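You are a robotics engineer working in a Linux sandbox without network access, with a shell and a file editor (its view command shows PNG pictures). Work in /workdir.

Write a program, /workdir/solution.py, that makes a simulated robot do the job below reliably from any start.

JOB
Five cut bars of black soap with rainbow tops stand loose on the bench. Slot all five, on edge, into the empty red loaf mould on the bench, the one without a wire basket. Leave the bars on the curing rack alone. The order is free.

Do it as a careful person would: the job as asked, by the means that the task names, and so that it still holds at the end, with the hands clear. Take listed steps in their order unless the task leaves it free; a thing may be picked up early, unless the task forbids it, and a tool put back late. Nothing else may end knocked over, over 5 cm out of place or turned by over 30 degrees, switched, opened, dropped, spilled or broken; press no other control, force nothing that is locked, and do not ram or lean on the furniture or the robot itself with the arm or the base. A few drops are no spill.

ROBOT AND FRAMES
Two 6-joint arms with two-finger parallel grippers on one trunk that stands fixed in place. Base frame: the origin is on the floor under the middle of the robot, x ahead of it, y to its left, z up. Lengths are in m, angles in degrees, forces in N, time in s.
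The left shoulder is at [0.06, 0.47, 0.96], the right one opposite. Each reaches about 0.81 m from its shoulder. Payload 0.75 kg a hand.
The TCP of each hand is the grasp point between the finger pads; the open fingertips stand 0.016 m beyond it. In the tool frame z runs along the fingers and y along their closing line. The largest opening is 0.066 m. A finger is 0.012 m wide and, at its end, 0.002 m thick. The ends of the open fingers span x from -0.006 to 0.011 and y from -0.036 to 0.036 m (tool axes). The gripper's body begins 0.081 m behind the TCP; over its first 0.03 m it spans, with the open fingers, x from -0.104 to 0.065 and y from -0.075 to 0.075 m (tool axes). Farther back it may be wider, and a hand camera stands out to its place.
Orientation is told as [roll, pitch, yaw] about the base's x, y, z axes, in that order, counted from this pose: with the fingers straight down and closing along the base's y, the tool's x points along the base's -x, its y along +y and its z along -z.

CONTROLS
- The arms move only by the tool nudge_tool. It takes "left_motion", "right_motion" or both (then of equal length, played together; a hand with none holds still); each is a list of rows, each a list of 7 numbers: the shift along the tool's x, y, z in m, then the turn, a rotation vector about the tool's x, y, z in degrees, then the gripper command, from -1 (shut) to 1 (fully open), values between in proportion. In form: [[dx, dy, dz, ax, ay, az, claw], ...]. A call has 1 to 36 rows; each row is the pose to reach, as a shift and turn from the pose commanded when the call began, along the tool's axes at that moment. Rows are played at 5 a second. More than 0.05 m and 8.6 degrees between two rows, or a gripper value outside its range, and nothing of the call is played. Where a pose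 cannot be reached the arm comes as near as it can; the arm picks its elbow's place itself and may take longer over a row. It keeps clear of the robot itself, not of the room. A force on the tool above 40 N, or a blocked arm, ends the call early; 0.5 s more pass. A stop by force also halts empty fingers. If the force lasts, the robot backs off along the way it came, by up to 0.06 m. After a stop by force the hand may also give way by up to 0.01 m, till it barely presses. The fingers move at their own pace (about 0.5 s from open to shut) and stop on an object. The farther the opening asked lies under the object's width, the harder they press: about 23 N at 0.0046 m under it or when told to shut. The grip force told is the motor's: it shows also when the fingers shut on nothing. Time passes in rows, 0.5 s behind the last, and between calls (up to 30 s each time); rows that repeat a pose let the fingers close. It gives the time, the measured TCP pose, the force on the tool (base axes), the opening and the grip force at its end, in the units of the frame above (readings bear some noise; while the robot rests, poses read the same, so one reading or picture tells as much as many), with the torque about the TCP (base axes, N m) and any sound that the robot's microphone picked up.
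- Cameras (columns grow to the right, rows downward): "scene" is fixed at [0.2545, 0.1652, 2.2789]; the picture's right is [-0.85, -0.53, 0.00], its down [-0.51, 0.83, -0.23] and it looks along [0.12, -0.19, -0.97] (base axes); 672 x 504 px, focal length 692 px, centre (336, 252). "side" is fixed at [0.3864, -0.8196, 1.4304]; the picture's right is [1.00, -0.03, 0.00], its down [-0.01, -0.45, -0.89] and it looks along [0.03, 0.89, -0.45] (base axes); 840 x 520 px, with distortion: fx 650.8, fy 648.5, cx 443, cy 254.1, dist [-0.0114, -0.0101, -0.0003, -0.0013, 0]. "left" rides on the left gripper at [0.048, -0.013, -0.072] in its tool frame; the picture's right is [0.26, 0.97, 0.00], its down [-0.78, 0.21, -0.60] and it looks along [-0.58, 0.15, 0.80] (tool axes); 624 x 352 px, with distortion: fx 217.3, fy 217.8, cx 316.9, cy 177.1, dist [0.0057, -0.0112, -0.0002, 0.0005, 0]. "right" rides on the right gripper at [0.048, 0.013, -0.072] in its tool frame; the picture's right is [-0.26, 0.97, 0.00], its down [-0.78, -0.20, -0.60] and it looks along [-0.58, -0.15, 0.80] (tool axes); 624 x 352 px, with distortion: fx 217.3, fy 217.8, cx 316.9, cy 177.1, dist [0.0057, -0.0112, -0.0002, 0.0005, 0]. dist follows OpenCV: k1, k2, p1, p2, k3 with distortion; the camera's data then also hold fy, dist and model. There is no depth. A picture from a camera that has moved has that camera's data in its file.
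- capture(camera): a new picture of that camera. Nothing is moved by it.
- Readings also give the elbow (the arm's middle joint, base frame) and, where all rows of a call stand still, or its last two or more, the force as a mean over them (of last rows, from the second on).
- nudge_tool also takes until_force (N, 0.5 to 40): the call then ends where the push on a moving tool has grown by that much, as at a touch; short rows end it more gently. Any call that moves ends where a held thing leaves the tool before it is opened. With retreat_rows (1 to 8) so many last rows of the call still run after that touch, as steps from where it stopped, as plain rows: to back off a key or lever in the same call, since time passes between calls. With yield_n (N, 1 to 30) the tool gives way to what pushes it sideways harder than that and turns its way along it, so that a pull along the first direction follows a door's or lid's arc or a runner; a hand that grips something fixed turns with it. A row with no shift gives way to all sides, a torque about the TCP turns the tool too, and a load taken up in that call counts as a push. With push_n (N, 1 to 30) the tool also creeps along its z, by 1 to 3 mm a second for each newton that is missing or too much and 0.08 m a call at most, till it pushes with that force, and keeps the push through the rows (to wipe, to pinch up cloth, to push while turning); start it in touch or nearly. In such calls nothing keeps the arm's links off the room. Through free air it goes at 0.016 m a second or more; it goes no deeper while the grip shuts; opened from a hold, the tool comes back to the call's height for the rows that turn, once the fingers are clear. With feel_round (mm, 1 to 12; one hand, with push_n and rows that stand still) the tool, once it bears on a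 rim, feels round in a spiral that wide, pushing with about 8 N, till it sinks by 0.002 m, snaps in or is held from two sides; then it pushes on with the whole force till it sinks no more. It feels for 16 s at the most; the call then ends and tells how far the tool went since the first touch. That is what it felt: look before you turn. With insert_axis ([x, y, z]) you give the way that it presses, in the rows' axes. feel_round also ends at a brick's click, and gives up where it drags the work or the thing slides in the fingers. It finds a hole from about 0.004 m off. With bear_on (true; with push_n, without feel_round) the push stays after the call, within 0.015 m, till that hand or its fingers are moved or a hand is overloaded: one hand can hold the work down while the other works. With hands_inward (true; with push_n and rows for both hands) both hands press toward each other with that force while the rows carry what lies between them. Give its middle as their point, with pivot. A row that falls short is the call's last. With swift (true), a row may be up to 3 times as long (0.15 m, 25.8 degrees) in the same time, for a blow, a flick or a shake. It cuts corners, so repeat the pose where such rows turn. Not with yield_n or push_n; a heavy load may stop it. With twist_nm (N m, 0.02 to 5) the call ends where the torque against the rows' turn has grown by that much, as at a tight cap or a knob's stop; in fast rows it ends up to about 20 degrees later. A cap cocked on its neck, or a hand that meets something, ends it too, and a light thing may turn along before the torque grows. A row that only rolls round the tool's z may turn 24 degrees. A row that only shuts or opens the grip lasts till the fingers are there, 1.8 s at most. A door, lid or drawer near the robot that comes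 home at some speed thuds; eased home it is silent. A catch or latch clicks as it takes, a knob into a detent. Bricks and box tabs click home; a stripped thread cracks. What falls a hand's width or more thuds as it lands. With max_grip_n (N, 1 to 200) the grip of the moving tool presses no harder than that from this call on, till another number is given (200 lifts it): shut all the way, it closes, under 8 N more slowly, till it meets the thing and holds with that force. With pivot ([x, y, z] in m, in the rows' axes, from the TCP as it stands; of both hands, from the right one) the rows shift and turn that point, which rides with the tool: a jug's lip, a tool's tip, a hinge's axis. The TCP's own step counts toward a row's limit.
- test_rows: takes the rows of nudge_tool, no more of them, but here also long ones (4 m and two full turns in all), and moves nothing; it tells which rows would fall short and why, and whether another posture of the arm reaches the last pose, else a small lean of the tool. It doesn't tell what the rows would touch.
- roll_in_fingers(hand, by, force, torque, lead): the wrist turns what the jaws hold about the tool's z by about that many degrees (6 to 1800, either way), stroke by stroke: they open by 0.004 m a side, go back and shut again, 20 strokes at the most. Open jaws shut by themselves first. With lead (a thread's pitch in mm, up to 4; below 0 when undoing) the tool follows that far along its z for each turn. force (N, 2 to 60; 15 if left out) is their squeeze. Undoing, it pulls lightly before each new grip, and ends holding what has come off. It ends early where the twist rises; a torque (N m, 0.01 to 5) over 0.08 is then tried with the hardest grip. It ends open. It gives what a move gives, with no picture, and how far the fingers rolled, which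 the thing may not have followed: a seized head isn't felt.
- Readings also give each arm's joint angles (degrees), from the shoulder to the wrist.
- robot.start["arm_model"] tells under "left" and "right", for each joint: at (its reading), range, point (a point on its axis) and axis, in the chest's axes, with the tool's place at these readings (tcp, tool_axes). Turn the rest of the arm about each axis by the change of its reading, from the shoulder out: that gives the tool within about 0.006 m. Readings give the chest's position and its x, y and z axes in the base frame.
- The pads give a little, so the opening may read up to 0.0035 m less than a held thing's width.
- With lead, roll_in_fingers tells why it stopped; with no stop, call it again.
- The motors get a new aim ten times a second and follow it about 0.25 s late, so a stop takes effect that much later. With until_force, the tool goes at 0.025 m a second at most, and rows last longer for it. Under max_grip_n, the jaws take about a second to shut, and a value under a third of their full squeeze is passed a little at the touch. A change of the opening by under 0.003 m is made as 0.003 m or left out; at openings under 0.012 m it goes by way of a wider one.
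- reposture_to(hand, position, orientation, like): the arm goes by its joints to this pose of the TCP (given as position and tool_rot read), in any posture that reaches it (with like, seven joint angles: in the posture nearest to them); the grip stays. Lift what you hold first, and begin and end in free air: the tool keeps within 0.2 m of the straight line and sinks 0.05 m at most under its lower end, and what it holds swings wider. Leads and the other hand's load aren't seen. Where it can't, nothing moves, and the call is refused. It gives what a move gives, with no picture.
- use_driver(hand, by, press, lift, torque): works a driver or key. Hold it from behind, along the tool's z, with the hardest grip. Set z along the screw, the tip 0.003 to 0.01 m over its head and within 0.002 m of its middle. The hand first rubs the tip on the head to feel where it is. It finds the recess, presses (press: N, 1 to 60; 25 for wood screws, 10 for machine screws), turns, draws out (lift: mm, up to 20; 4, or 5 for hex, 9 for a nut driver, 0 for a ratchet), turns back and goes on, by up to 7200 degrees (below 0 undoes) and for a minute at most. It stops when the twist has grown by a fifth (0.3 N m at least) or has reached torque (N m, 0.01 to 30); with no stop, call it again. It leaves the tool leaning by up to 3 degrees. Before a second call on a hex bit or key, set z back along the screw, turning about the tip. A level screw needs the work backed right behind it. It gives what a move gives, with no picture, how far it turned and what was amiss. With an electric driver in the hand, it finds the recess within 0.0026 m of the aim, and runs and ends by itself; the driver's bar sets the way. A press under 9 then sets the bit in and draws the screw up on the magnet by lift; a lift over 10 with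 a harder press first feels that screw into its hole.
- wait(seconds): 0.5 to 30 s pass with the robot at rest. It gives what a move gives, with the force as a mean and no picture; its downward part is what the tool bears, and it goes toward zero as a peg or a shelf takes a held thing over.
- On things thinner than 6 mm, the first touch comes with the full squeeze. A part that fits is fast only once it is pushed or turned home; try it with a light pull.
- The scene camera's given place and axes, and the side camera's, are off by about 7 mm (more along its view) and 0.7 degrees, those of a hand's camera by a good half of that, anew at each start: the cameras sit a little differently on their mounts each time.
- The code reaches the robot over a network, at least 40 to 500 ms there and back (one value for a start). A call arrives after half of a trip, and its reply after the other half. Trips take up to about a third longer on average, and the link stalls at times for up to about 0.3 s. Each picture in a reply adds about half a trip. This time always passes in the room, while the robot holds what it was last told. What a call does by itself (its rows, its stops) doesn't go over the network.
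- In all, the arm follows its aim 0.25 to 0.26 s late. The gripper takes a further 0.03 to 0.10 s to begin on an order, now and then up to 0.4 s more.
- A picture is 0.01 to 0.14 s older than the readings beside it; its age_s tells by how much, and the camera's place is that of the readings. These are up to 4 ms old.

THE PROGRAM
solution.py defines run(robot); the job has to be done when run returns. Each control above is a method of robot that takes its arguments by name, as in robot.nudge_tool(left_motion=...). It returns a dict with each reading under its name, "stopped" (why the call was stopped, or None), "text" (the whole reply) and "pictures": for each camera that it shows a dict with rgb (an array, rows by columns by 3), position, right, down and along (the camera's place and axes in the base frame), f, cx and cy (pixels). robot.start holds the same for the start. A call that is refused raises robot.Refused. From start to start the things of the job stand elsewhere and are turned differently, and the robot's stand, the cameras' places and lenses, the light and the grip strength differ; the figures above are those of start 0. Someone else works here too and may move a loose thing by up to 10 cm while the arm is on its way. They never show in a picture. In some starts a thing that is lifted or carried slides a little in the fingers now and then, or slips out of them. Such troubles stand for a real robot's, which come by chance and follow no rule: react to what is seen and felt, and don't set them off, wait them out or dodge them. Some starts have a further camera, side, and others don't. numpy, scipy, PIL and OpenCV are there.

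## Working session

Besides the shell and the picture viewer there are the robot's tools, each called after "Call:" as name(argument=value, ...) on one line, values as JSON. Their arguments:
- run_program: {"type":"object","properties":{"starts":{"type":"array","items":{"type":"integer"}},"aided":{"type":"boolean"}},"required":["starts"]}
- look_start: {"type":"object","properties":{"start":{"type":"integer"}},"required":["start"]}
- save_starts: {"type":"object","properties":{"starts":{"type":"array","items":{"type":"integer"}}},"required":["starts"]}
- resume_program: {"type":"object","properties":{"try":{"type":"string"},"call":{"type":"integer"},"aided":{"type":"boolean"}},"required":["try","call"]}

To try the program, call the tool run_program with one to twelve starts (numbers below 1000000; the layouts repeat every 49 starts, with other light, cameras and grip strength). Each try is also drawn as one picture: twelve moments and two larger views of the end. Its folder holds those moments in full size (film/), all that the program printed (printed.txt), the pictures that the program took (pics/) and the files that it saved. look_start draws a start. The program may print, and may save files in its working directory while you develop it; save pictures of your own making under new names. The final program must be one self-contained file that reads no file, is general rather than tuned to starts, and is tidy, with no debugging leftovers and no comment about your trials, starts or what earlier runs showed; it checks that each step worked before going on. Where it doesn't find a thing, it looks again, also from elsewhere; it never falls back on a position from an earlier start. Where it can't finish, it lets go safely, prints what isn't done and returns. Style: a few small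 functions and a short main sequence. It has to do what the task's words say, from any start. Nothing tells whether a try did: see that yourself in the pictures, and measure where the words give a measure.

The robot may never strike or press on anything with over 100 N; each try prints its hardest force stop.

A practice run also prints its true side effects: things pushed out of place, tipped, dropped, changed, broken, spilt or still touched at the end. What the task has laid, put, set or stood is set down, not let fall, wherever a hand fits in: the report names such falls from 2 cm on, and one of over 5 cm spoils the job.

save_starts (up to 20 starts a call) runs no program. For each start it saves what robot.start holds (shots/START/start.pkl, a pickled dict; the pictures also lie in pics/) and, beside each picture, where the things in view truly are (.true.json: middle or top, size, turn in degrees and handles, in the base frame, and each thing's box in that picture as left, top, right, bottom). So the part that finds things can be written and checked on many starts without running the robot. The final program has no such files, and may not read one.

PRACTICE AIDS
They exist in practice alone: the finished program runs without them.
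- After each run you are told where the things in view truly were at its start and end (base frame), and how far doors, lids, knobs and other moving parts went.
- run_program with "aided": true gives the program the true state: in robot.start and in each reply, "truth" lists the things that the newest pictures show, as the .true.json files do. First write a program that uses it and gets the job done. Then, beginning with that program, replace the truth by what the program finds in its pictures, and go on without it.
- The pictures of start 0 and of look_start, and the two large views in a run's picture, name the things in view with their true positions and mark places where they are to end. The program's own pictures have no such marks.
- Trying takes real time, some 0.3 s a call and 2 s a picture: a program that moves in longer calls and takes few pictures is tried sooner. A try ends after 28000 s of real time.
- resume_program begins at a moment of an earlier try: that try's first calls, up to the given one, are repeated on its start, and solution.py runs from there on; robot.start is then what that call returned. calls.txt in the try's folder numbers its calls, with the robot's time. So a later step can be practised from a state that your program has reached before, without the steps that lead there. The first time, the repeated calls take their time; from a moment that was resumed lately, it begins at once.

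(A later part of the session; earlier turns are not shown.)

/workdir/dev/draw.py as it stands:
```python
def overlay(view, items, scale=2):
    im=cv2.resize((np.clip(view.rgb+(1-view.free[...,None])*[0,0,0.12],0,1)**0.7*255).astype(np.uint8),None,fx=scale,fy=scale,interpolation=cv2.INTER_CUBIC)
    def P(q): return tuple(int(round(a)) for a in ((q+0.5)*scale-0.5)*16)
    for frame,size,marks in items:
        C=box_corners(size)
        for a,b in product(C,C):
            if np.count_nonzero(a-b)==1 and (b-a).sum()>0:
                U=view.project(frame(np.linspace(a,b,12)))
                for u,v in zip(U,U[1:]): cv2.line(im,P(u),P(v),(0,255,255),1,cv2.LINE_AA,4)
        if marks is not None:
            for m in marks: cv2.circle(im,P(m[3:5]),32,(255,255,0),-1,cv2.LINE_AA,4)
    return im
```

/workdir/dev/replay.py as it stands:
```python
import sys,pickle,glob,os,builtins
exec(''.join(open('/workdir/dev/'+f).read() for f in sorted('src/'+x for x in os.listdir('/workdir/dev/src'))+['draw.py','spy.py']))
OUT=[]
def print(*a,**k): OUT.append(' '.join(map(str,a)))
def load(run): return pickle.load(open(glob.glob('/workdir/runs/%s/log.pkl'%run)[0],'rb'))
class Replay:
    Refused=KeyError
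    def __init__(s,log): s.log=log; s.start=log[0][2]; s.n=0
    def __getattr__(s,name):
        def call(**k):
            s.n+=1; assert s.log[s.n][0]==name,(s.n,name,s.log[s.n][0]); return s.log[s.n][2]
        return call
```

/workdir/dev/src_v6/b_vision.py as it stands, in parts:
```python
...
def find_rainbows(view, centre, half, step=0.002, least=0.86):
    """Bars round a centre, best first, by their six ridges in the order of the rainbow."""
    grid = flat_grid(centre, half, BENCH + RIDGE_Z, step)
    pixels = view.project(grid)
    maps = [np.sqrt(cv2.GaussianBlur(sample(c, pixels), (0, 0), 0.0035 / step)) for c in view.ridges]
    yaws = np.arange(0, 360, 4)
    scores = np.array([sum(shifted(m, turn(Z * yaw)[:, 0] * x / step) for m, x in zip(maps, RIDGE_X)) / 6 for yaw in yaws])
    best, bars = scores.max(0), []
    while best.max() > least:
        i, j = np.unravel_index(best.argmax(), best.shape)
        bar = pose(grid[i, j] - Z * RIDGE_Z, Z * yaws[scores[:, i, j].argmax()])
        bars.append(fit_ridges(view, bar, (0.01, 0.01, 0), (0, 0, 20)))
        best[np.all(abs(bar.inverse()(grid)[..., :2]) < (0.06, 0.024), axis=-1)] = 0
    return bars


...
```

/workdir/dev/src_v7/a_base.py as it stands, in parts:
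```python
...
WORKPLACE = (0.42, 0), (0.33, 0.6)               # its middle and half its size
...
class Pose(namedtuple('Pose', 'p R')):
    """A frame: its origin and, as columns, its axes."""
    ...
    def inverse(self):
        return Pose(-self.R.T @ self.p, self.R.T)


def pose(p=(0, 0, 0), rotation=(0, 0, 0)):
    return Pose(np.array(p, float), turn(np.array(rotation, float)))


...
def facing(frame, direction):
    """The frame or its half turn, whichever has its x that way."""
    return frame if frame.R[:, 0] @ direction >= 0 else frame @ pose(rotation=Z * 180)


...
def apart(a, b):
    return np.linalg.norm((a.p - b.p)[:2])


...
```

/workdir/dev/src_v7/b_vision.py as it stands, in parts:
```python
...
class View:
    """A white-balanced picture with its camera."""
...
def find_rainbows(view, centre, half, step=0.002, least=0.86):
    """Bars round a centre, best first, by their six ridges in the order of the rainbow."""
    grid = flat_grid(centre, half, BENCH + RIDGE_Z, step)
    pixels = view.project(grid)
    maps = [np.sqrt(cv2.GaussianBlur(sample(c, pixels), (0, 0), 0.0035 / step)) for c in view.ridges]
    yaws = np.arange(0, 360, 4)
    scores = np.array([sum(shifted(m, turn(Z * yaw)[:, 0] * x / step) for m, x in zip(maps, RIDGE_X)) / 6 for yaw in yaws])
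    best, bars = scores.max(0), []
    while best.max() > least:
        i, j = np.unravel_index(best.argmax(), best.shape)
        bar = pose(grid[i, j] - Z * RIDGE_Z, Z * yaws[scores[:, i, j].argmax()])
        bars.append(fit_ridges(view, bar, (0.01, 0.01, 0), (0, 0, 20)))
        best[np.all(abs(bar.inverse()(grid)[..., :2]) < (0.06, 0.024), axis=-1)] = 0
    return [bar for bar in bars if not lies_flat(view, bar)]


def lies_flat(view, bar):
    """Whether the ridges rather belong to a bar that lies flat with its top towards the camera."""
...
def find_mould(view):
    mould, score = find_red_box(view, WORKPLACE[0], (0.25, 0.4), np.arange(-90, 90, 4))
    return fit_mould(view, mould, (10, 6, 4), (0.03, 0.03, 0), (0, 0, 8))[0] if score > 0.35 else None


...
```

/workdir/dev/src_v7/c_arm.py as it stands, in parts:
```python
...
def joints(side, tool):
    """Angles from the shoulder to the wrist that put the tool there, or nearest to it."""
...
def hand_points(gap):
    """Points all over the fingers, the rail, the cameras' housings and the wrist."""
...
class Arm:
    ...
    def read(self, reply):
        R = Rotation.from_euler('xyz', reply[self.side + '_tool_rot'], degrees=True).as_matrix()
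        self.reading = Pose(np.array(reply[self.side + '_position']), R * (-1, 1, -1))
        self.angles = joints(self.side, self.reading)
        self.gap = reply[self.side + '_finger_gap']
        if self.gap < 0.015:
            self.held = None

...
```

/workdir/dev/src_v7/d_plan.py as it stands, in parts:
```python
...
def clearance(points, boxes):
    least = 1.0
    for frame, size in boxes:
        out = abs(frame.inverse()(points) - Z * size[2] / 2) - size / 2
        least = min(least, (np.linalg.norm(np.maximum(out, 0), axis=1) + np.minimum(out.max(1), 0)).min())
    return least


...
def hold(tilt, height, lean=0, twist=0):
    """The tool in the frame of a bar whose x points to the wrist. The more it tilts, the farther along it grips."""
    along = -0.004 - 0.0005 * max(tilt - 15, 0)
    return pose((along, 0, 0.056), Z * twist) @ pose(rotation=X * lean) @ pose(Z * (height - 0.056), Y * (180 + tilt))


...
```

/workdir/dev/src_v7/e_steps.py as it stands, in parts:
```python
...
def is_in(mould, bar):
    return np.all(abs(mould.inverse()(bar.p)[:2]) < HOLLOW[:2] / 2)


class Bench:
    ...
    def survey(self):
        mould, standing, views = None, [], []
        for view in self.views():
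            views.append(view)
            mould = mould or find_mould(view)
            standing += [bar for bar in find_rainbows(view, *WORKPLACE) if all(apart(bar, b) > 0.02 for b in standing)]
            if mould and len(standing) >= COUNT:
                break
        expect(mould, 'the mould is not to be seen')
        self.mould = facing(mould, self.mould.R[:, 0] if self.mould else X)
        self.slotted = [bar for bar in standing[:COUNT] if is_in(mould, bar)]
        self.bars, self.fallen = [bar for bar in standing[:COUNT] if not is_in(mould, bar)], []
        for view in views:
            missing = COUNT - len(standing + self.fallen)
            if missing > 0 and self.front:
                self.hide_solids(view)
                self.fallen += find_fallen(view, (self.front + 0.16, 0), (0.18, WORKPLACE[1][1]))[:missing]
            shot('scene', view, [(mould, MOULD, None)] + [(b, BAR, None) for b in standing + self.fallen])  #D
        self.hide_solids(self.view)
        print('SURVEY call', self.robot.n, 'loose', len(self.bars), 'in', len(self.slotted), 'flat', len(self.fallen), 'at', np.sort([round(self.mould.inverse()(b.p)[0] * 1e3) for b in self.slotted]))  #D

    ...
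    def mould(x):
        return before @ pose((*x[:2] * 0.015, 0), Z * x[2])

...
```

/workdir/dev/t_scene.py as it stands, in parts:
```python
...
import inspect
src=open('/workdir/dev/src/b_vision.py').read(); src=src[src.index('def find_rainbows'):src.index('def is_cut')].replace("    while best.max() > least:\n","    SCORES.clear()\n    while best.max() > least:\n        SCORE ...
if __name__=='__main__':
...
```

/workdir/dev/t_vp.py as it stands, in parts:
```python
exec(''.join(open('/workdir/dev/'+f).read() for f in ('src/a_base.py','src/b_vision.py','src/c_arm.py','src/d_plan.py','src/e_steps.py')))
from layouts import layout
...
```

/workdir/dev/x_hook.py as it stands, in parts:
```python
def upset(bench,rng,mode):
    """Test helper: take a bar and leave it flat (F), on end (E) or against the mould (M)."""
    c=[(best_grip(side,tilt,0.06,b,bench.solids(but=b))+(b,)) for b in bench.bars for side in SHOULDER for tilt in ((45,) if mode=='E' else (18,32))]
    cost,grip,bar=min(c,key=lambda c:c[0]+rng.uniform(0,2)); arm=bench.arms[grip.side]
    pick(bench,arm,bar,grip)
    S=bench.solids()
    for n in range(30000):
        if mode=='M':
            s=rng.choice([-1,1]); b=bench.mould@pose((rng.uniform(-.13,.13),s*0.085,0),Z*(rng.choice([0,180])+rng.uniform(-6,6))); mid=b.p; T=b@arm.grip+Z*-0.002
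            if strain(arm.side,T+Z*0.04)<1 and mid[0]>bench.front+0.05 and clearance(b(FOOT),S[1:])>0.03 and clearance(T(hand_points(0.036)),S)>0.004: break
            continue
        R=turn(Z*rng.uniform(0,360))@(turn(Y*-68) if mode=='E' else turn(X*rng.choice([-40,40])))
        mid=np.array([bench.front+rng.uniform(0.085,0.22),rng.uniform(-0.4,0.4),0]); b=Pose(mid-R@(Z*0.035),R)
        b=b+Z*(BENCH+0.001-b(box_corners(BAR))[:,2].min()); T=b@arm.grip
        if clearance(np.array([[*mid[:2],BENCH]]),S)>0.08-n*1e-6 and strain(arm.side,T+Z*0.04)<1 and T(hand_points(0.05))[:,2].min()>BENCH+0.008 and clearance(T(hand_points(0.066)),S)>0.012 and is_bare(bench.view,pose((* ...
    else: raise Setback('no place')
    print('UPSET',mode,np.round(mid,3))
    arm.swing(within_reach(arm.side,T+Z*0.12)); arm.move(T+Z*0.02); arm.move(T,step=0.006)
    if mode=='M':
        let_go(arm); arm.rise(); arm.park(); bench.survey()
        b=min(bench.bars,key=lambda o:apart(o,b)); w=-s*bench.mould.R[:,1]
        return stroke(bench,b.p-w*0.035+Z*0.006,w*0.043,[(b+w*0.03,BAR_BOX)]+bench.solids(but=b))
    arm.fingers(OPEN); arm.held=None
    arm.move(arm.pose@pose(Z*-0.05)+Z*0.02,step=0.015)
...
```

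View /tmp/z.png

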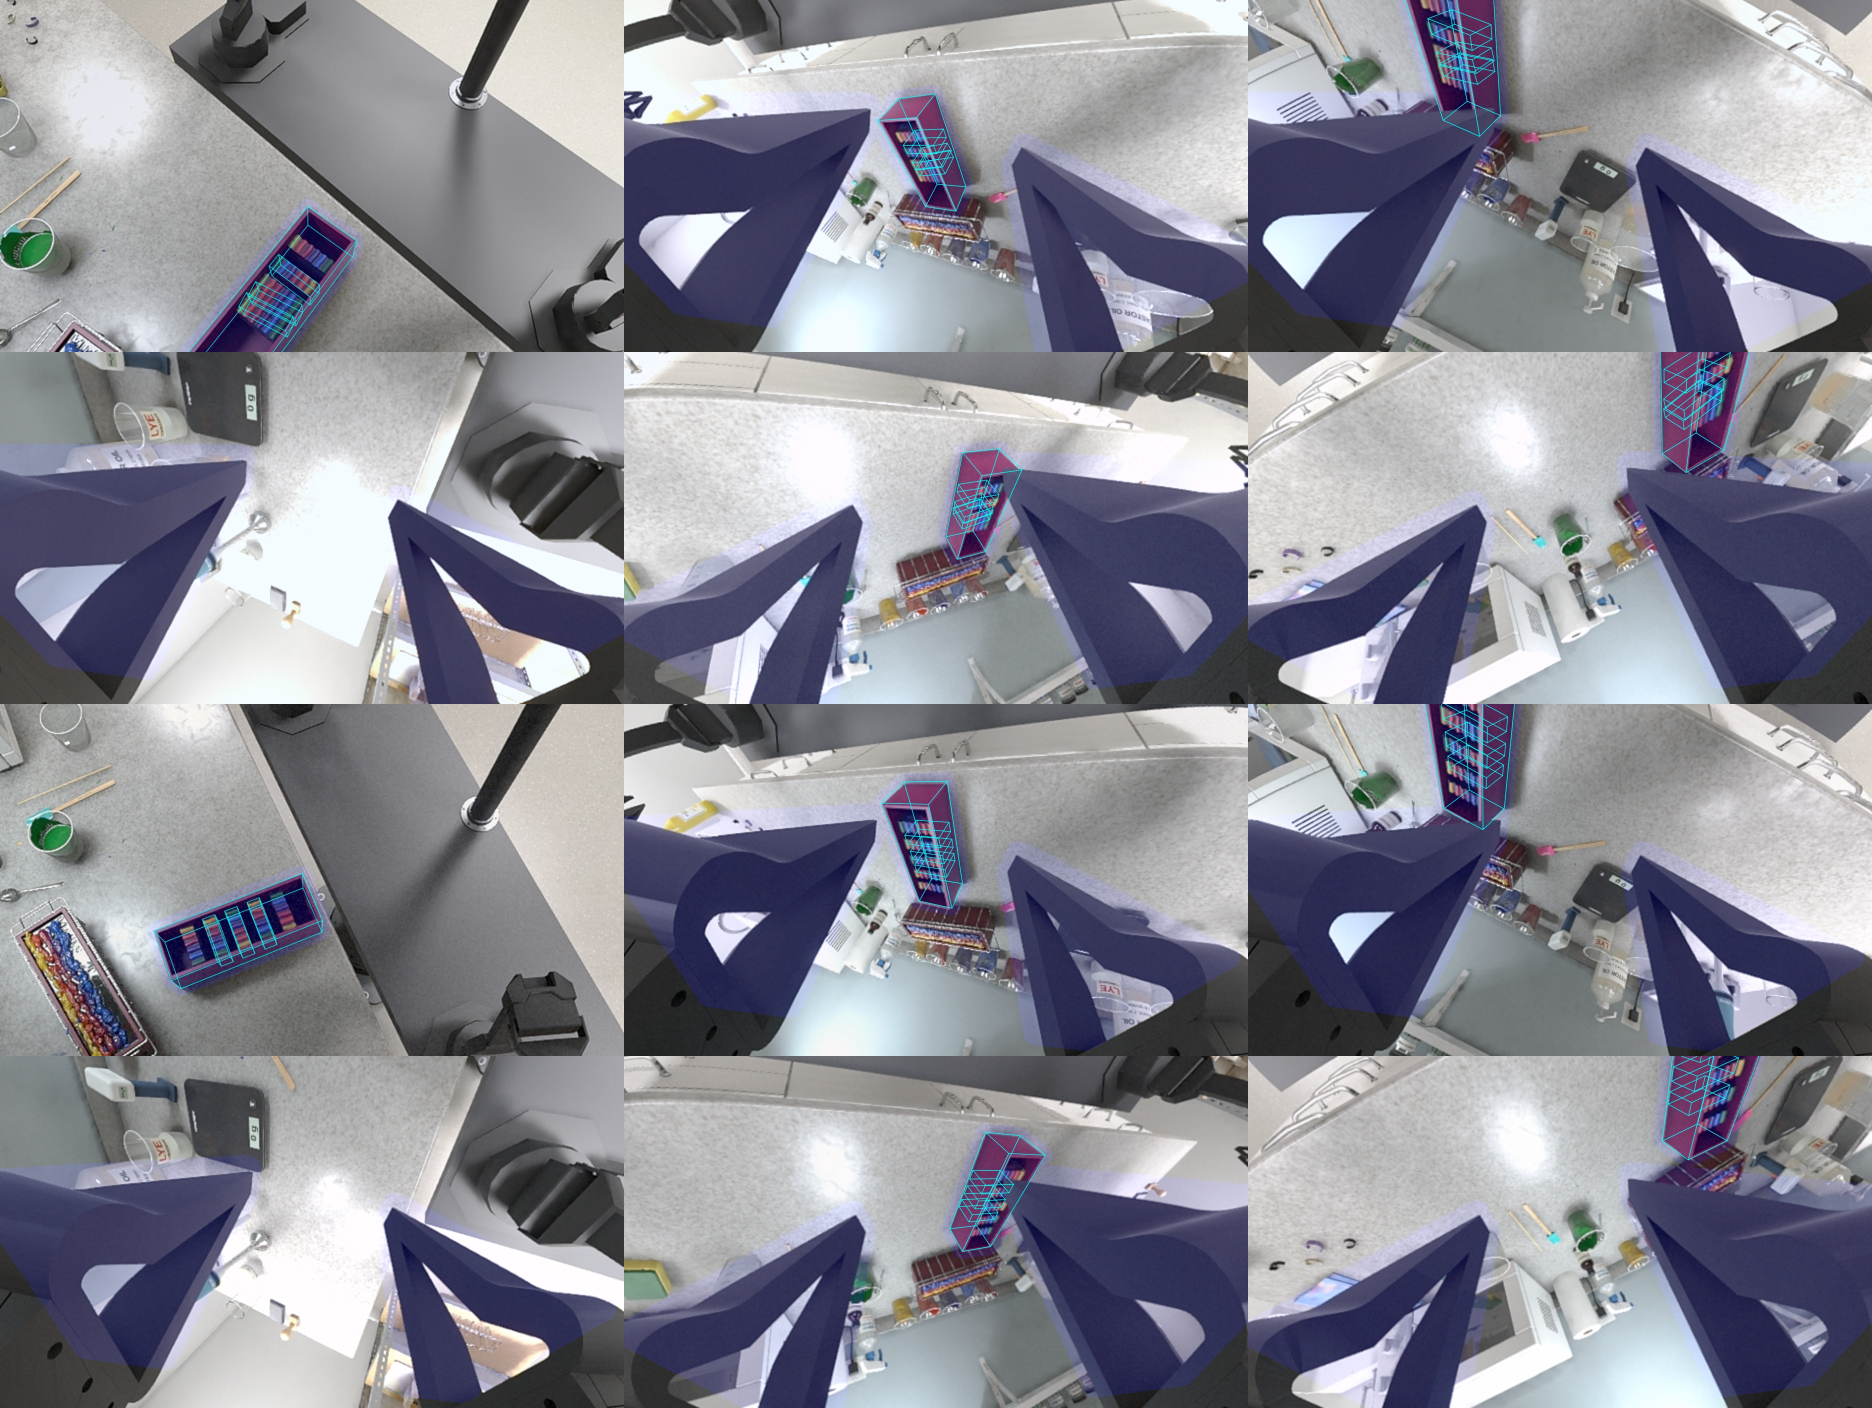

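```bash
cd /workdir/dev; python3 - <<'E'
exec(open('/workdir/dev/replay.py').read())
P=builtins.print
b=facing(pose((0.4,0.3,0.9),Z*-26),-X); T=b@hold(25,0.06); P(np.round(T.R,2),joints('left',T))
d=pickle.load(open('/workdir/shots/0/start.pkl','rb')); P(d['pictures']['left']['position'],d['pictures']['left']['along'],d['left_position'],d['left_tool_rot'])
R=Rotation.from_euler('xyz',d['left_tool_rot'],degrees=True).as_matrix(); rd=Pose(np.array(d['left_position']),R*(-1,1,-1)); P(joints('left',rd), (rd.inverse()@View(d['pictures']['left']).camera).p)
E
```

```text
[[ 0.81 -0.44  0.38]
 [-0.4  -0.9  -0.19]
 [ 0.42  0.   -0.91]] [-26.70485082   5.86399143 108.40569443   0.45649544  40.73287395
 179.01526533]
[0.2294 0.0722 1.1964] [ 0.573   0.1618 -0.8034] [0.2777, 0.0854, 1.1237] [0.6, 0.3, 0.0]
[-6.05037937e+01  3.22201255e+01  3.73754970e+01  3.67727319e-02
  1.11074313e+02 -6.04892008e+01] [ 0.04867999 -0.01244064 -0.07258036]
```

```bash
cd /workdir/dev; cat > t_in.py <<'E'
exec(open('/workdir/dev/replay.py').read())
from multiprocessing import Pool
P=builtins.print
def one(run):
    out=[]; L=load(run); seen=set(); M=None
    for i,(n,k,r) in enumerate(L):
        M=([t for t in r.get('truth',[]) if t['name']=='empty loaf mould'] or [M])[0]
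        if n=='capture' and k['camera']=='scene' and 'truth' in r and M:
            F=pose(M['centre'],Z*M['yaw'])
            T=[t for t in r['truth'] if t['name'].startswith('bar of rain') and is_in(F,pose(t['centre'])) and t['centre'][2]>0.9]
            if len(T) in seen: continue
            seen.add(len(T)); v=View(r['pictures']['scene']); m=find_mould(v)
            if m: out.append((run,i,len(T),[sum(is_in(m,b) for b in find_rainbows(v,m.p,(0.16,0.16),least=l)) for l in (0.86,0.78,0.72,0.66,0.6)]))
    return out
runs=[r.split('/')[-2] for r in glob.glob('/workdir/runs/0[34][1-6]_*/log.pkl')]
O=sum(Pool(2).map(one,runs),[])
D=np.array([np.array(o[3])-o[2] for o in O]); P(len(O),'under',(D<0).sum(0),'over',(D>0).sum(0))
for o in O:
    if any(np.array(o[3][2:4])!=o[2]): P(o)
E
python3 t_in.py
```

```text
174 under [50 49 48 47 46] over [ 0  0  0  1 22]
('032_start38', 93, 1, [0, np.int64(0), np.int64(0), np.int64(0), np.int64(0)])
('032_start38', 257, 3, [0, 0, 0, np.int64(1), np.int64(1)])
('043_start5', 65, 1, [np.int64(1), np.int64(1), np.int64(1), np.int64(2), np.int64(2)])
('034_start9', 283, 4, [np.int64(3), np.int64(3), np.int64(3), np.int64(3), np.int64(3)])
('034_start9', 369, 5, [np.int64(3), np.int64(3), np.int64(3), np.int64(3), np.int64(3)])
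('035_start21', 163, 3, [np.int64(2), np.int64(2), np.int64(2), np.int64(2), np.int64(2)])
('031_start6', 108, 3, [np.int64(2), np.int64(2), np.int64(2), np.int64(2), np.int64(3)])
('031_start6', 134, 4, [np.int64(2), np.int64(2), np.int64(2), np.int64(2), np.int64(2)])
('031_start6', 160, 5, [np.int64(3), np.int64(3), np.int64(3), np.int64(3), np.int64(3)])
('032_start9', 109, 3, [np.int64(2), np.int64(2), np.int64(2), np.int64(2), np.int64(2)])
('032_start9', 384, 5, [np.int64(4), np.int64(4), np.int64(4), np.int64(4), np.int64(4)])
('043_start12', 63, 1, [np.int64(0), np.int64(0), np.int64(0), np.int64(0), np.int64(0)])
('043_start12', 111, 2, [np.int64(1), np.int64(1), np.int64(1), np.int64(1), np.int64(1)])
('043_start12', 164, 3, [np.int64(2), np.int64(2), np.int64(2), np.int64(2), np.int64(2)])
('043_start12', 211, 4, [np.int64(3), np.int64(3), np.int64(3), np.int64(3), np.int64(3)])
('043_start12', 319, 5, [np.int64(3), np.int64(3), np.int64(3), np.int64(3), np.int64(3)])
('042_start2', 61, 1, [0, 0, 0, 0, 0])
('042_start2', 92, 2, [np.int64(1), np.int64(1), np.int64(1), np.int64(2), np.int64(2)])
('042_start2', 122, 3, [np.int64(1), np.int64(1), np.int64(1), np.int64(2), np.int64(2)])
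('042_start2', 388, 4, [np.int64(2), np.int64(2), np.int64(2), np.int64(2), np.int64(2)])
('036_start38', 227, 5, [np.int64(3), np.int64(3), np.int64(3), np.int64(3), np.int64(3)])
('042_start22', 129, 3, [np.int64(2), np.int64(2), np.int64(2), np.int64(2), np.int64(2)])
('042_start22', 287, 4, [np.int64(2), np.int64(2), np.int64(2), np.int64(2), np.int64(2)])
('042_start22', 396, 5, [np.int64(3), np.int64(3), np.int64(3), np.int64(3), np.int64(3)])
('036_start34', 177, 3, [np.int64(2), np.int64(2), np.int64(2), np.int64(2), np.int64(2)])
('036_start34', 257, 4, [np.int64(3), np.int64(3), np.int64(3), np.int64(3), np.int64(3)])
('035_start38', 324, 5, [np.int64(4), np.int64(4), np.int64(4), np.int64(4), np.int64(4)])
('032_start8', 162, 5, [np.int64(3), np.int64(3), np.int64(3), np.int64(3), np.int64(3)])
('035_start34', 148, 3, [np.int64(2), np.int64(2), np.int64(2), np.int64(2), np.int64(2)])
('035_start34', 181, 4, [np.int64(3), np.int64(3), np.int64(3), np.int64(3), np.int64(3)])
('035_start34', 288, 5, [np.int64(2), np.int64(2), np.int64(2), np.int64(2), np.int64(2)])
('034_start44', 485, 5, [np.int64(3), np.int64(3), np.int64(3), np.int64(3), np.int64(3)])
('032_start43', 137, 1, [0, 0, 0, 0, 0])
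('032_start43', 166, 2, [np.int64(1), np.int64(1), np.int64(1), np.int64(1), np.int64(1)])
('032_start43', 192, 3, [np.int64(1), np.int64(1), np.int64(1), np.int64(1), np.int64(1)])
('032_start43', 253, 4, [np.int64(1), np.int64(1), np.int64(1), np.int64(1), np.int64(1)])
('031_start4', 113, 3, [np.int64(2), np.int64(2), np.int64(2), np.int64(2), np.int64(2)])
('031_start4', 193, 4, [np.int64(2), np.int64(2), np.int64(2), np.int64(2), np.int64(2)])
('031_start4', 218, 5, [np.int64(1), np.int64(1), np.int64(1), np.int64(1), np.int64(1)])
('036_start21', 132, 3, [np.int64(2), np.int64(2), np.int64(2), np.int64(2), np.int64(2)])
('036_start21', 183, 4, [np.int64(2), np.int64(2), np.int64(2), np.int64(2), np.int64(2)])
('036_start21', 215, 5, [np.int64(3), np.int64(3), np.int64(3), np.int64(3), np.int64(3)])
('042_start9', 322, 4, [np.int64(3), np.int64(3), np.int64(3), np.int64(3), np.int64(3)])
('042_start9', 427, 5, [np.int64(3), np.int64(3), np.int64(3), np.int64(3), np.int64(3)])
('043_start8', 160, 4, [np.int64(3), np.int64(3), np.int64(3), np.int64(3), np.int64(3)])
('043_start8', 244, 5, [np.int64(3), np.int64(3), np.int64(3), np.int64(3), np.int64(3)])
('031_start8', 210, 3, [np.int64(2), np.int64(2), np.int64(2), np.int64(2), np.int64(2)])
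('031_start8', 316, 4, [np.int64(2), np.int64(2), np.int64(2), np.int64(2), np.int64(2)])
('031_start8', 401, 5, [np.int64(1), np.int64(1), np.int64(1), np.int64(1), np.int64(2)])
```

```bash
cd /workdir/dev; python3 - <<'E'
p='src/b_vision.py'; s=open(p).read()
s=s.replace("    return [bar for bar in bars if not lies_flat(view, bar)]\n","    return bars\n")
open(p,'w').write(s)
p='src/e_steps.py'; s=open(p).read()
s=s.replace('''            standing += [bar for bar in find_rainbows(view, *WORKPLACE) if all(apart(bar, b) > 0.02 for b in standing)]
''','''            new = [bar for bar in find_rainbows(view, *WORKPLACE) if all(apart(bar, known) > 0.02 for known in standing)]
            standing += [bar for bar in new if mould and is_in(mould, bar) or not lies_flat(view, bar)]
''')
open(p,'w').write(s)
p='x_hook.py'; s=open(p).read()
s=s.replace("s*0.085,0)","s*(0.095+n*1e-6),0)").replace("clearance(T(hand_points(0.036)),S)>0.004","clearance(T(hand_points(0.036)),S)>0.002").replace("w*0.043,","w*(abs(bench.mould.inverse()(b.p)[1])-0.065+0.018),")
open(p,'w').write(s)
E
python3 t_in.py | sed 's/np.int64//g' | head -20
```

```text
174 under [7 5 4 4 4] over [ 0  0  0  3 26]
('032_start38', 93, 1, [0, (0), (0), (0), (0)])
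('032_start38', 257, 3, [0, 0, 0, (1), (1)])
('043_start5', 65, 1, [(1), (1), (1), (2), (2)])
('042_start2', 92, 2, [(2), (2), (2), (3), (3)])
('042_start2', 122, 3, [(3), (3), (3), (4), (4)])
('036_start38', 227, 5, [(4), (4), (4), (4), (4)])
('034_start44', 485, 5, [(4), (4), (4), (4), (4)])
```

```bash
cd /workdir/dev; ls; wc -l src/*; cat build.sh exp.sh
```

```text
build.sh
cal.pkl
col.py
dims.py
draw.py
e1.py
e2.py
e3.py
e4.py
e5.py
e6.py
e7.py
exp.sh
lagdata.py
lay.py
layouts.py
lib0.py
m.py
mk_set.py
mk_trk.py
mont.py
reach.py
replay.py
show.py
sm.py
spy.py
src
src_v1
src_v2
src_v3
src_v4
src_v5
src_v6
src_v7
st.sh
t_cal.py
t_cal2.py
t_cal3.py
t_cov.py
t_edge.py
t_f.py
t_fall.py
t_fall2.py
t_fing.py
t_fp.py
t_hand.py
t_in.py
t_lag.py
t_lag2.py
t_lag3.py
t_log.py
t_map.py
t_map2.py
t_own.py
t_plan.py
t_raise.py
t_refit.py
t_rel.py
t_scene.py
t_slips.py
t_st.py
t_st2.py
t_st3.py
t_take.py
t_tau.py
t_tip.py
t_trk.py
t_vp.py
t_wrist.py
v001_scene.jpg
v002_scene.jpg
v003_scene.jpg
v004_scene.jpg
v005_scene.jpg
vis0.py
x_b.py
x_cal.py
x_data.py
x_drag.py
x_g.py
x_head.py
x_hook.py
x_lag.py
x_look.py
x_mk.py
x_res.py
x_roll.py
x_settle.py
x_slip.py
x_t.py
x_topple.py
x_up.py
  104 src/a_base.py
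  263 src/b_vision.py
  264 src/c_arm.py
  207 src/d_plan.py
  389 src/e_steps.py
 1227 total
#!/bin/bash
# usage: build.sh [final]
cd /workdir/dev
if [ "$1" = final ]; then cat src/[a-f]_*.py | grep -v '#D$' > ../solution.py
else cat src/[a-f]_*.py draw.py spy.py > ../solution.py; fi
python3 -m py_compile ../solution.py && python3 -m pyflakes ../solution.py 2>/dev/null; wc -l ../solution.py
#!/bin/bash
cd /workdir/dev; (cat src/[a-f]_*.py draw.py spy.py; echo "$2"; cat $1) > ../solution.py; python3 -m py_compile ../solution.py
```

```bash
cd /workdir/dev; cat src/a_base.py src/b_vision.py
```

```text
"""Slot five bars of soap, crosswise and on edge, into the empty loaf mould."""
from collections import namedtuple
from contextlib import suppress
from functools import partial
from itertools import product

import cv2
import numpy as np
from scipy.ndimage import map_coordinates, maximum_filter
from scipy.optimize import least_squares, linear_sum_assignment, minimize
from scipy.spatial.transform import Rotation

COUNT = 5
BENCH = 0.900
WORKPLACE = (0.42, 0), (0.33, 0.6)               # its middle and half its size
BAR = np.array([0.088, 0.026, 0.065])            # the black body; frames lie in the middle of the foot
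BAR_BOX = np.array([0.088, 0.026, 0.073])        # with its ridges
BAR_SOLID = np.array([0.088, 0.026, 0.070])      # as far as these can be pressed on
RIDGE_X = (np.arange(6) - 2.5) * 0.0142
RIDGE_Z = 0.068
RIDGE_HUES = (44, 7, -7, 249, 223, 132)
NOT_RED = (0, 3, 4, 5)                           # the ridges that stand out against the mould
MOULD = np.array([0.308, 0.104, 0.095])
HOLLOW = np.array([0.296, 0.089, 0.095])
FLOOR = 0.006
DEPTH = MOULD[2] - FLOOR
X, Y, Z = np.eye(3)


class Setback(Exception):
    """A step hasn't worked."""


def expect(condition, otherwise):
    if not condition:
        raise Setback(otherwise)


# ---------------------------------------------------------------- geometry

def unit(v):
    return v / np.linalg.norm(v)


def turn(vector):
    """Rotation matrix of a rotation vector in degrees."""
    return Rotation.from_rotvec(vector, degrees=True).as_matrix()


def turn_vector(R):
    return Rotation.from_matrix(R).as_rotvec(degrees=True)


class Pose(namedtuple('Pose', 'p R')):
    """A frame: its origin and, as columns, its axes."""

    def __matmul__(self, other):
        return Pose(self.p + self.R @ other.p, self.R @ other.R)

    def __call__(self, points):
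        return self.p + np.asarray(points) @ self.R.T

    def __add__(self, shift):
        return Pose(self.p + shift, self.R)

    def inverse(self):
        return Pose(-self.R.T @ self.p, self.R.T)


def pose(p=(0, 0, 0), rotation=(0, 0, 0)):
    return Pose(np.array(p, float), turn(np.array(rotation, float)))


def box_corners(size):
    return np.array(list(product((-.5, .5), (-.5, .5), (0, 1)))) * size


def facing(frame, direction):
    """The frame or its half turn, whichever has its x that way."""
    return frame if frame.R[:, 0] @ direction >= 0 else frame @ pose(rotation=Z * 180)


def heading(frame):
    return np.degrees(np.arctan2(frame.R[1, 0], frame.R[0, 0]))


def upright(frame, height):
    """The frame stood straight, about the point at that height."""
    return pose(frame(Z * height) - Z * height, Z * heading(frame))


def resting(R, place):
    """A bar turned so, lying on the bench with its middle over that place."""
    corners = box_corners(BAR_SOLID) @ R.T
    return Pose(np.r_[place[:2] - corners.mean(0)[:2], BENCH - corners[:, 2].min()], R)


def apart(a, b):
    return np.linalg.norm((a.p - b.p)[:2])


def align(a, b):
    """The least rotation that takes direction a to b."""
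    return Rotation.align_vectors([b], [a])[0].as_matrix()


# ---------------------------------------------------------------- seeing

class View:
    """A white-balanced picture with its camera."""

    def __init__(self, picture):
        self.data = picture
        self.camera = Pose(np.array(picture['position']),
                           Rotation.from_matrix(np.array([picture[k] for k in ('right', 'down', 'along')]).T).as_matrix())
        rgb = picture['rgb'].astype(np.float32) / 255
        top, low = rgb.max(2), rgb.min(2)
        grey = rgb[(low > 0.65 * top) & (top > 0.15) & (top < 0.97)]
        if len(grey) > 500:
            rgb = rgb / np.median(grey / grey.mean(1, keepdims=True), axis=0)
        self.rgb = rgb
        self.hue, self.saturation, self.value = cv2.split(cv2.cvtColor(rgb, cv2.COLOR_RGB2HSV))
        self.ridges = [self.colour(hue, spread, 0.07) for hue, spread in zip(RIDGE_HUES, (17, 12, 12, 18, 16, 35))]
        r, g, b = cv2.split(cv2.GaussianBlur(rgb, (0, 0), 0.8))
        self.red = np.clip((r - g - abs(b - g - 0.2 * (r - g))) / (r + g + 0.05) * 8 - 0.3, 0, 1)
        self.dark = -cv2.GaussianBlur(rgb.min(2), (0, 0), 0.7)
        self.tints = np.log(np.array([r, g, b]) + 0.04)
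        self.tints -= self.tints.mean(0)
        self.free = np.ones_like(self.red)

    def colour(self, hue, spread, darkest):
        """How much each pixel shows this hue, from 0 to 1."""
        off = (self.hue - hue + 180) % 360 - 180
        return (np.exp(-(off / spread) ** 4) * np.clip((self.saturation - 0.2) / 0.15, 0, 1)
                * np.clip(2 * self.value / darkest - 1, 0, 1))

    def project(self, points):
        d = self.data
        seen = self.camera.inverse()(points)
        x, y = np.moveaxis(np.clip(seen[..., :2] / np.maximum(seen[..., 2:], 1e-3), -9, 9), -1, 0)
        k1, k2, p1, p2, k3 = d.get('dist', np.zeros(5))
        r = np.minimum(x * x + y * y, 3)
        gain = 1 + r * (k1 + r * (k2 + r * k3))
        return np.stack([d['f'] * (x * gain + 2 * p1 * x * y + p2 * (r + 2 * x * x)) + d['cx'],
                         d.get('fy', d['f']) * (y * gain + 2 * p2 * x * y + p1 * (r + 2 * y * y)) + d['cy']], -1) - 0.5

    def hide(self, corners):
        """Rule out what lies behind a convex thing."""
        outline = cv2.convexHull(self.project(corners).astype(np.int32))
        cv2.fillConvexPoly(self.free, outline, 0)
        cv2.polylines(self.free, [outline], True, 0, 16)

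    def shows(self, pixels, margin=2):
        return np.all((pixels > margin) & (pixels < np.array(self.value.shape[::-1]) - 1 - margin), axis=-1)


def sample(image, pixels):
    return map_coordinates(image, [pixels[..., 1], pixels[..., 0]], order=1)


def flat_grid(centre, half, height, step):
    """Points of a level plane round a centre; rows run along x."""
    xs, ys = (c + np.arange(-h, h + step / 2, step) for c, h in zip(centre, half))
    return np.stack(np.meshgrid(xs, ys, [height], indexing='ij'), -1)[:, :, 0]


def shifted(image, by):
    return cv2.warpAffine(image, np.float32([[1, 0, -by[1]], [0, 1, -by[0]]]), image.shape[::-1])


def find_rainbows(view, centre, half, step=0.002, least=0.86):
    """Bars round a centre, best first, by their six ridges in the order of the rainbow."""
    grid = flat_grid(centre, half, BENCH + RIDGE_Z, step)
    pixels = view.project(grid)
    maps = [np.sqrt(cv2.GaussianBlur(sample(c, pixels), (0, 0), 0.0035 / step)) for c in view.ridges]
    yaws = np.arange(0, 360, 4)
    scores = np.array([sum(shifted(m, turn(Z * yaw)[:, 0] * x / step) for m, x in zip(maps, RIDGE_X)) / 6 for yaw in yaws])
    best, bars = scores.max(0), []
    while best.max() > least:
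        i, j = np.unravel_index(best.argmax(), best.shape)
        bar = pose(grid[i, j] - Z * RIDGE_Z, Z * yaws[scores[:, i, j].argmax()])
        bars.append(fit_ridges(view, bar, (0.01, 0.01, 0), (0, 0, 20)))
        best[np.all(abs(bar.inverse()(grid)[..., :2]) < (0.06, 0.024), axis=-1)] = 0
    return bars


def lies_flat(view, bar):
    """Whether the ridges rather belong to a bar that lies flat with its top towards the camera."""
    ray = bar(Z * RIDGE_Z) - view.camera.p
    ridge = view.camera.p + ray * (BENCH + BAR[1] / 2 - view.camera.p[2]) / ray[2]
    R = bar.R @ turn(X * 90 * np.sign(ray @ bar.R[:, 1]))
    shifts = flat_grid((0, 0), (0.004, 0.004), 0, 0.002).reshape(-1, 3)
    flat, standing = (outline_match(view, b, shifts).max() for b in (Pose(ridge - R[:, 2] * RIDGE_Z, R), bar))
    return flat > max(0.6, standing + 0.15)


def find_red_box(view, centre, half, yaws, step=0.004):
    """The place and turn at which the mould's outline covers the most red, and how well it does."""
    grid = flat_grid(centre, np.add(half, 0.18), BENCH + MOULD[2], step)
    plain = np.clip(view.rgb.min(2) / 0.15 - 1, 0, 1) * (1 - view.red)
    evidence = sample((view.red - plain) * view.free, view.project(grid))
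    patch = flat_grid((0, 0), (0.18, 0.18), 0, step)
    found = []
    for yaw in yaws:
        out = (abs(patch @ turn(Z * yaw))[..., :2] - MOULD[:2] / 2).max(-1)
        kernel = np.clip(-out / step, -1, 1) * np.where(out < -0.02, 0.3, out < 0.02)
        scores = cv2.matchTemplate(evidence, np.float32(kernel / abs(kernel).sum()), cv2.TM_CCORR)
        place = np.unravel_index(scores.argmax(), scores.shape)
        found.append((scores.max(), yaw, grid[tuple(np.add(place, len(patch) // 2))]))
    score, yaw, top = max(found, key=lambda f: f[0])
    return pose(top - Z * MOULD[2], Z * yaw), score


def box_edges(size, eye):
    """The edges that outline a box seen from a point: start, end, outward direction."""
    edges = []
    corners = box_corners(size)
    middle = corners.mean(0)
    for a, b in product(corners, corners):
        if np.count_nonzero(a - b) == 1 and (b - a).sum() > 0:
            out = np.sign(a - middle) * (a == b)
            if sorted((out * (eye - a))[out != 0] > 0) == [False, True]:
                edges.append((a, b, out))
    return edges


def edge_marks(view, frame, edges, feature, inside, reach, spacing):
    """Where a feature drops most steeply across each edge, within a reach in pixels.

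    Marks are rows of model point (3), pixel (2) and the direction in the picture that counts (2)."""
    marks = [np.zeros((0, 7))]
    steps = np.arange(-reach - 1, reach + 1.1, 0.25)
    for a, b, out in edges:
        points = np.linspace(a, b, int(np.linalg.norm(b - a) / spacing) + 3)[1:-1]
        pixels = view.project(frame(points))
        normal = (view.project(frame(points + (b - a) * 0.01)) - pixels) @ [[0, 1], [-1, 0]]
        normal *= np.sign((normal * (view.project(frame(points + out * 0.001)) - pixels)).sum(1, keepdims=True))
        normal /= np.linalg.norm(normal, axis=1, keepdims=True) + 1e-9
        line = pixels[:, None] + normal[:, None] * steps[:, None]
        drop = (sample(feature, line - normal[:, None]) - sample(feature, line + normal[:, None]))
        drop *= sample(inside, line - 2 * normal[:, None]) * sample(view.free, line) * view.shows(line, 3)
        peak = drop.argmax(1)
        good = (drop.max(1) > 0.035) & (abs(steps[peak]) <= reach) & (sample(view.free, pixels) > 0.9)
        marks.append(np.column_stack([points, pixels + normal * steps[peak, None], normal])[good])
    return np.vstack(marks)


def ridge_marks(view, bar):
    """Marks at the middles of a bar's ridges."""
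    marks = [np.zeros((0, 7))]
    for k in NOT_RED if bar.R[2, 2] > 0.5 else ():
        grid = flat_grid((RIDGE_X[k], 0), (0.012, 0.02), RIDGE_Z, 0.0005)
        weight = sample(view.ridges[k], view.project(bar(grid))) ** 2
        if weight.mean() > 0.04:
            middle = view.project(bar(np.tensordot(weight, grid) / weight.sum()))
            marks += [[RIDGE_X[k], 0, RIDGE_Z, *middle, *direction] for direction in np.eye(2)]
    return np.vstack(marks)


def fit(view, guess, marks_at, reaches, shift, tilt):
    """Move a frame onto its marks. It may be off by about shift (m) and tilt (degrees)."""
    def moved(x):
        return Pose(guess.p + x[:3] * shift, turn(x[3:] * tilt) @ guess.R)

    def misses(x):
        return ((view.project(moved(x)(marks[:, :3])) - marks[:, 3:5]) * marks[:, 5:]).sum(1)

    x = np.zeros(6)
    for reach in reaches:
        marks = marks_at(moved(x), reach)
        for scale in np.array([1, 0.5, 0.3, 0.3]) * reach:
            miss = misses(x)
            J = np.array([misses(x + d) - miss for d in np.eye(6) * 1e-3]).T / 1e-3
            weight = (3 / reach) / (1 + (miss / scale) ** 2) ** 2
            x -= np.linalg.solve(J.T * weight @ J + np.eye(6), J.T * weight @ miss + x)
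    return moved(x), marks[abs(misses(x)) < max(1.5, reaches[-1] / 2)]


def fit_ridges(view, guess, shift, tilt):
    return fit(view, guess, lambda bar, _: ridge_marks(view, bar), (3, 3, 3), shift, tilt)[0]


def fit_mould(view, guess, reaches, shift, tilt):
    feature = cv2.GaussianBlur(view.rgb[..., 0] - view.rgb[..., 1], (0, 0), 0.7)
    coarse = cv2.GaussianBlur(view.red, (0, 0), 1.5)

    def marks_at(mould, reach):
        edges = box_edges(MOULD, mould.inverse()(view.camera.p))
        return edge_marks(view, mould, edges, coarse if reach > 3 else feature, view.red, reach, 0.005)

    return fit(view, guess, marks_at, reaches, shift, tilt)


def find_mould(view):
    mould, score = find_red_box(view, WORKPLACE[0], (0.25, 0.4), np.arange(-90, 90, 4))
    return fit_mould(view, mould, (10, 6, 4), (0.03, 0.03, 0), (0, 0, 8))[0] if score > 0.35 else None


def fit_bar(view, guess, reaches, shift, tilt):
    inside = np.clip(2 + view.dark / 0.25, 0, 1)

    def marks_at(bar, reach):
        edges = [(a, b, out) for a, b, out in box_edges(BAR, bar.inverse()(view.camera.p)) if out[2] <= 0 or out[0]]
        return np.vstack([ridge_marks(view, bar), edge_marks(view, bar, edges, view.dark, inside, reach, 0.004)])

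    return fit(view, guess, marks_at, reaches, shift, tilt)


def outline_match(view, bar, shifts):
    """For each shift of a bar, how much of its outline would part dark from pale."""
    edges = box_edges(BAR_SOLID, bar.inverse()(view.camera.p))
    points = np.vstack([np.linspace(np.r_[a, out], np.r_[b, out], int(np.linalg.norm(b - a) / 0.007) + 2)[1:-1] for a, b, out in edges])
    inner, outer = (view.project(bar(points[:, :3] + points[:, 3:] * d) + shifts[:, None]) for d in (-0.003, 0.004))
    dark, pale, free = -sample(view.dark, inner), -sample(view.dark, outer), sample(view.free, outer)
    contrast = np.clip((pale - dark) / (pale + dark + 0.05) / 0.3, -1, 1)
    return (contrast * free + 0.4 * (1 - free)).mean(1)


def ridge_match(view, bar, shifts):
    """For each shift of a bar, how well the colours of the rainbow show at its ridges, from whichever side."""
    near = np.array(list(product((-0.003, 0, 0.003), (-0.011, 0, 0.011), (0.066, 0.069, 0.072))))
    return np.mean([sample(colour, view.project(bar(near + X * x) + shifts[:, None])).mean(1) ** 0.5
                    for colour, x in zip(view.ridges, RIDGE_X)], axis=0)


def fit_fallen(view, guesses):
    """The guess that best matches a fallen bar in the picture, moved onto it, and how well it does."""
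    shifts = flat_grid((0, 0), (0.014, 0.014), 0, 0.002).reshape(-1, 3)
    scores = np.array([outline_match(view, guess, shifts) + ridge_match(view, guess, shifts) for guess in guesses])
    k, shift = np.unravel_index(scores.argmax(), scores.shape)
    return fit_bar(view, guesses[k] + shifts[shift], (3, 2), (0.002, 0.002, 0), (0, 0, 4))[0], scores.max()


def find_fallen(view, centre, half, step=0.004):
    """Bars round a centre that lie flat, stand on end or are upside down, best first."""
    grid = flat_grid(centre, half, BENCH + 0.03, step)
    pixels = view.project(grid)
    pale = -sample(view.dark, pixels)
    around = cv2.morphologyEx(cv2.medianBlur(pale, 5), cv2.MORPH_CLOSE, np.ones((int(0.12 / step) | 1,) * 2))
    blobs = cv2.GaussianBlur(np.clip(3.5 - 5 * pale / (around + 0.01), 0, 1) * sample(view.free, pixels), (0, 0), 0.018 / step)
    shifts = flat_grid((0, 0), (0.028, 0.028), 0, step).reshape(-1, 3)
    flips = [pose(Z * 0.035, flip) @ pose(Z * -0.035) for flip in np.eye(4, 3) * 180]
    found = []
    for spot in grid[(blobs == maximum_filter(blobs, 11)) & (blobs > 0.25)]:
        guesses = [resting(turn(Z * yaw) @ turn(way), spot) for way, yaw in product((X * 90, Y * 90, X * 180), range(0, 180, 9))]
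        scores = np.array([outline_match(view, guess, shifts) for guess in guesses])
        likely = [guesses[k] + shifts[scores[k].argmax()] for k in np.argsort(-scores.max(1))[:6]]
        found.append(fit_fallen(view, [guess @ flip for guess, flip in product(likely, flips)]))
    global DBG; DBG = sorted(found, key=lambda f: -f[1])  #D
    return [bar for bar, score in sorted(found, key=lambda f: -f[1]) if score > 1.1 and bar.R[2, 2] < 0.5]


def imprint(view, bar):
    """How the colour changes along a bar's top, whatever the light."""
    pixels = view.project(bar(flat_grid((0, 0), (0.046, 0.01), RIDGE_Z, 0.001)))
    colour = np.dstack([sample(tint, pixels) for tint in view.tints])
    change = np.diff(cv2.GaussianBlur(colour, (0, 0), 1.5, sigmaY=1), axis=0)
    change /= np.sqrt(cv2.GaussianBlur((change ** 2).sum(-1), (0, 0), 4) + 0.001)[..., None]
    return change.ravel() / (np.linalg.norm(change) + 1e-6)


def is_bare(view, place, half, front):
    """Whether only the pale bench shows round a place, behind the bench's front."""
    points = place(flat_grid((0, 0), half, 0, 0.003))
    pixels = view.project(points)
    taken = (sample(view.saturation, pixels) > 0.3) | (sample(view.value, pixels) < 0.1)
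    return np.mean(taken * sample(view.free, pixels) * (points[..., 0] > front)) < 0.03
```

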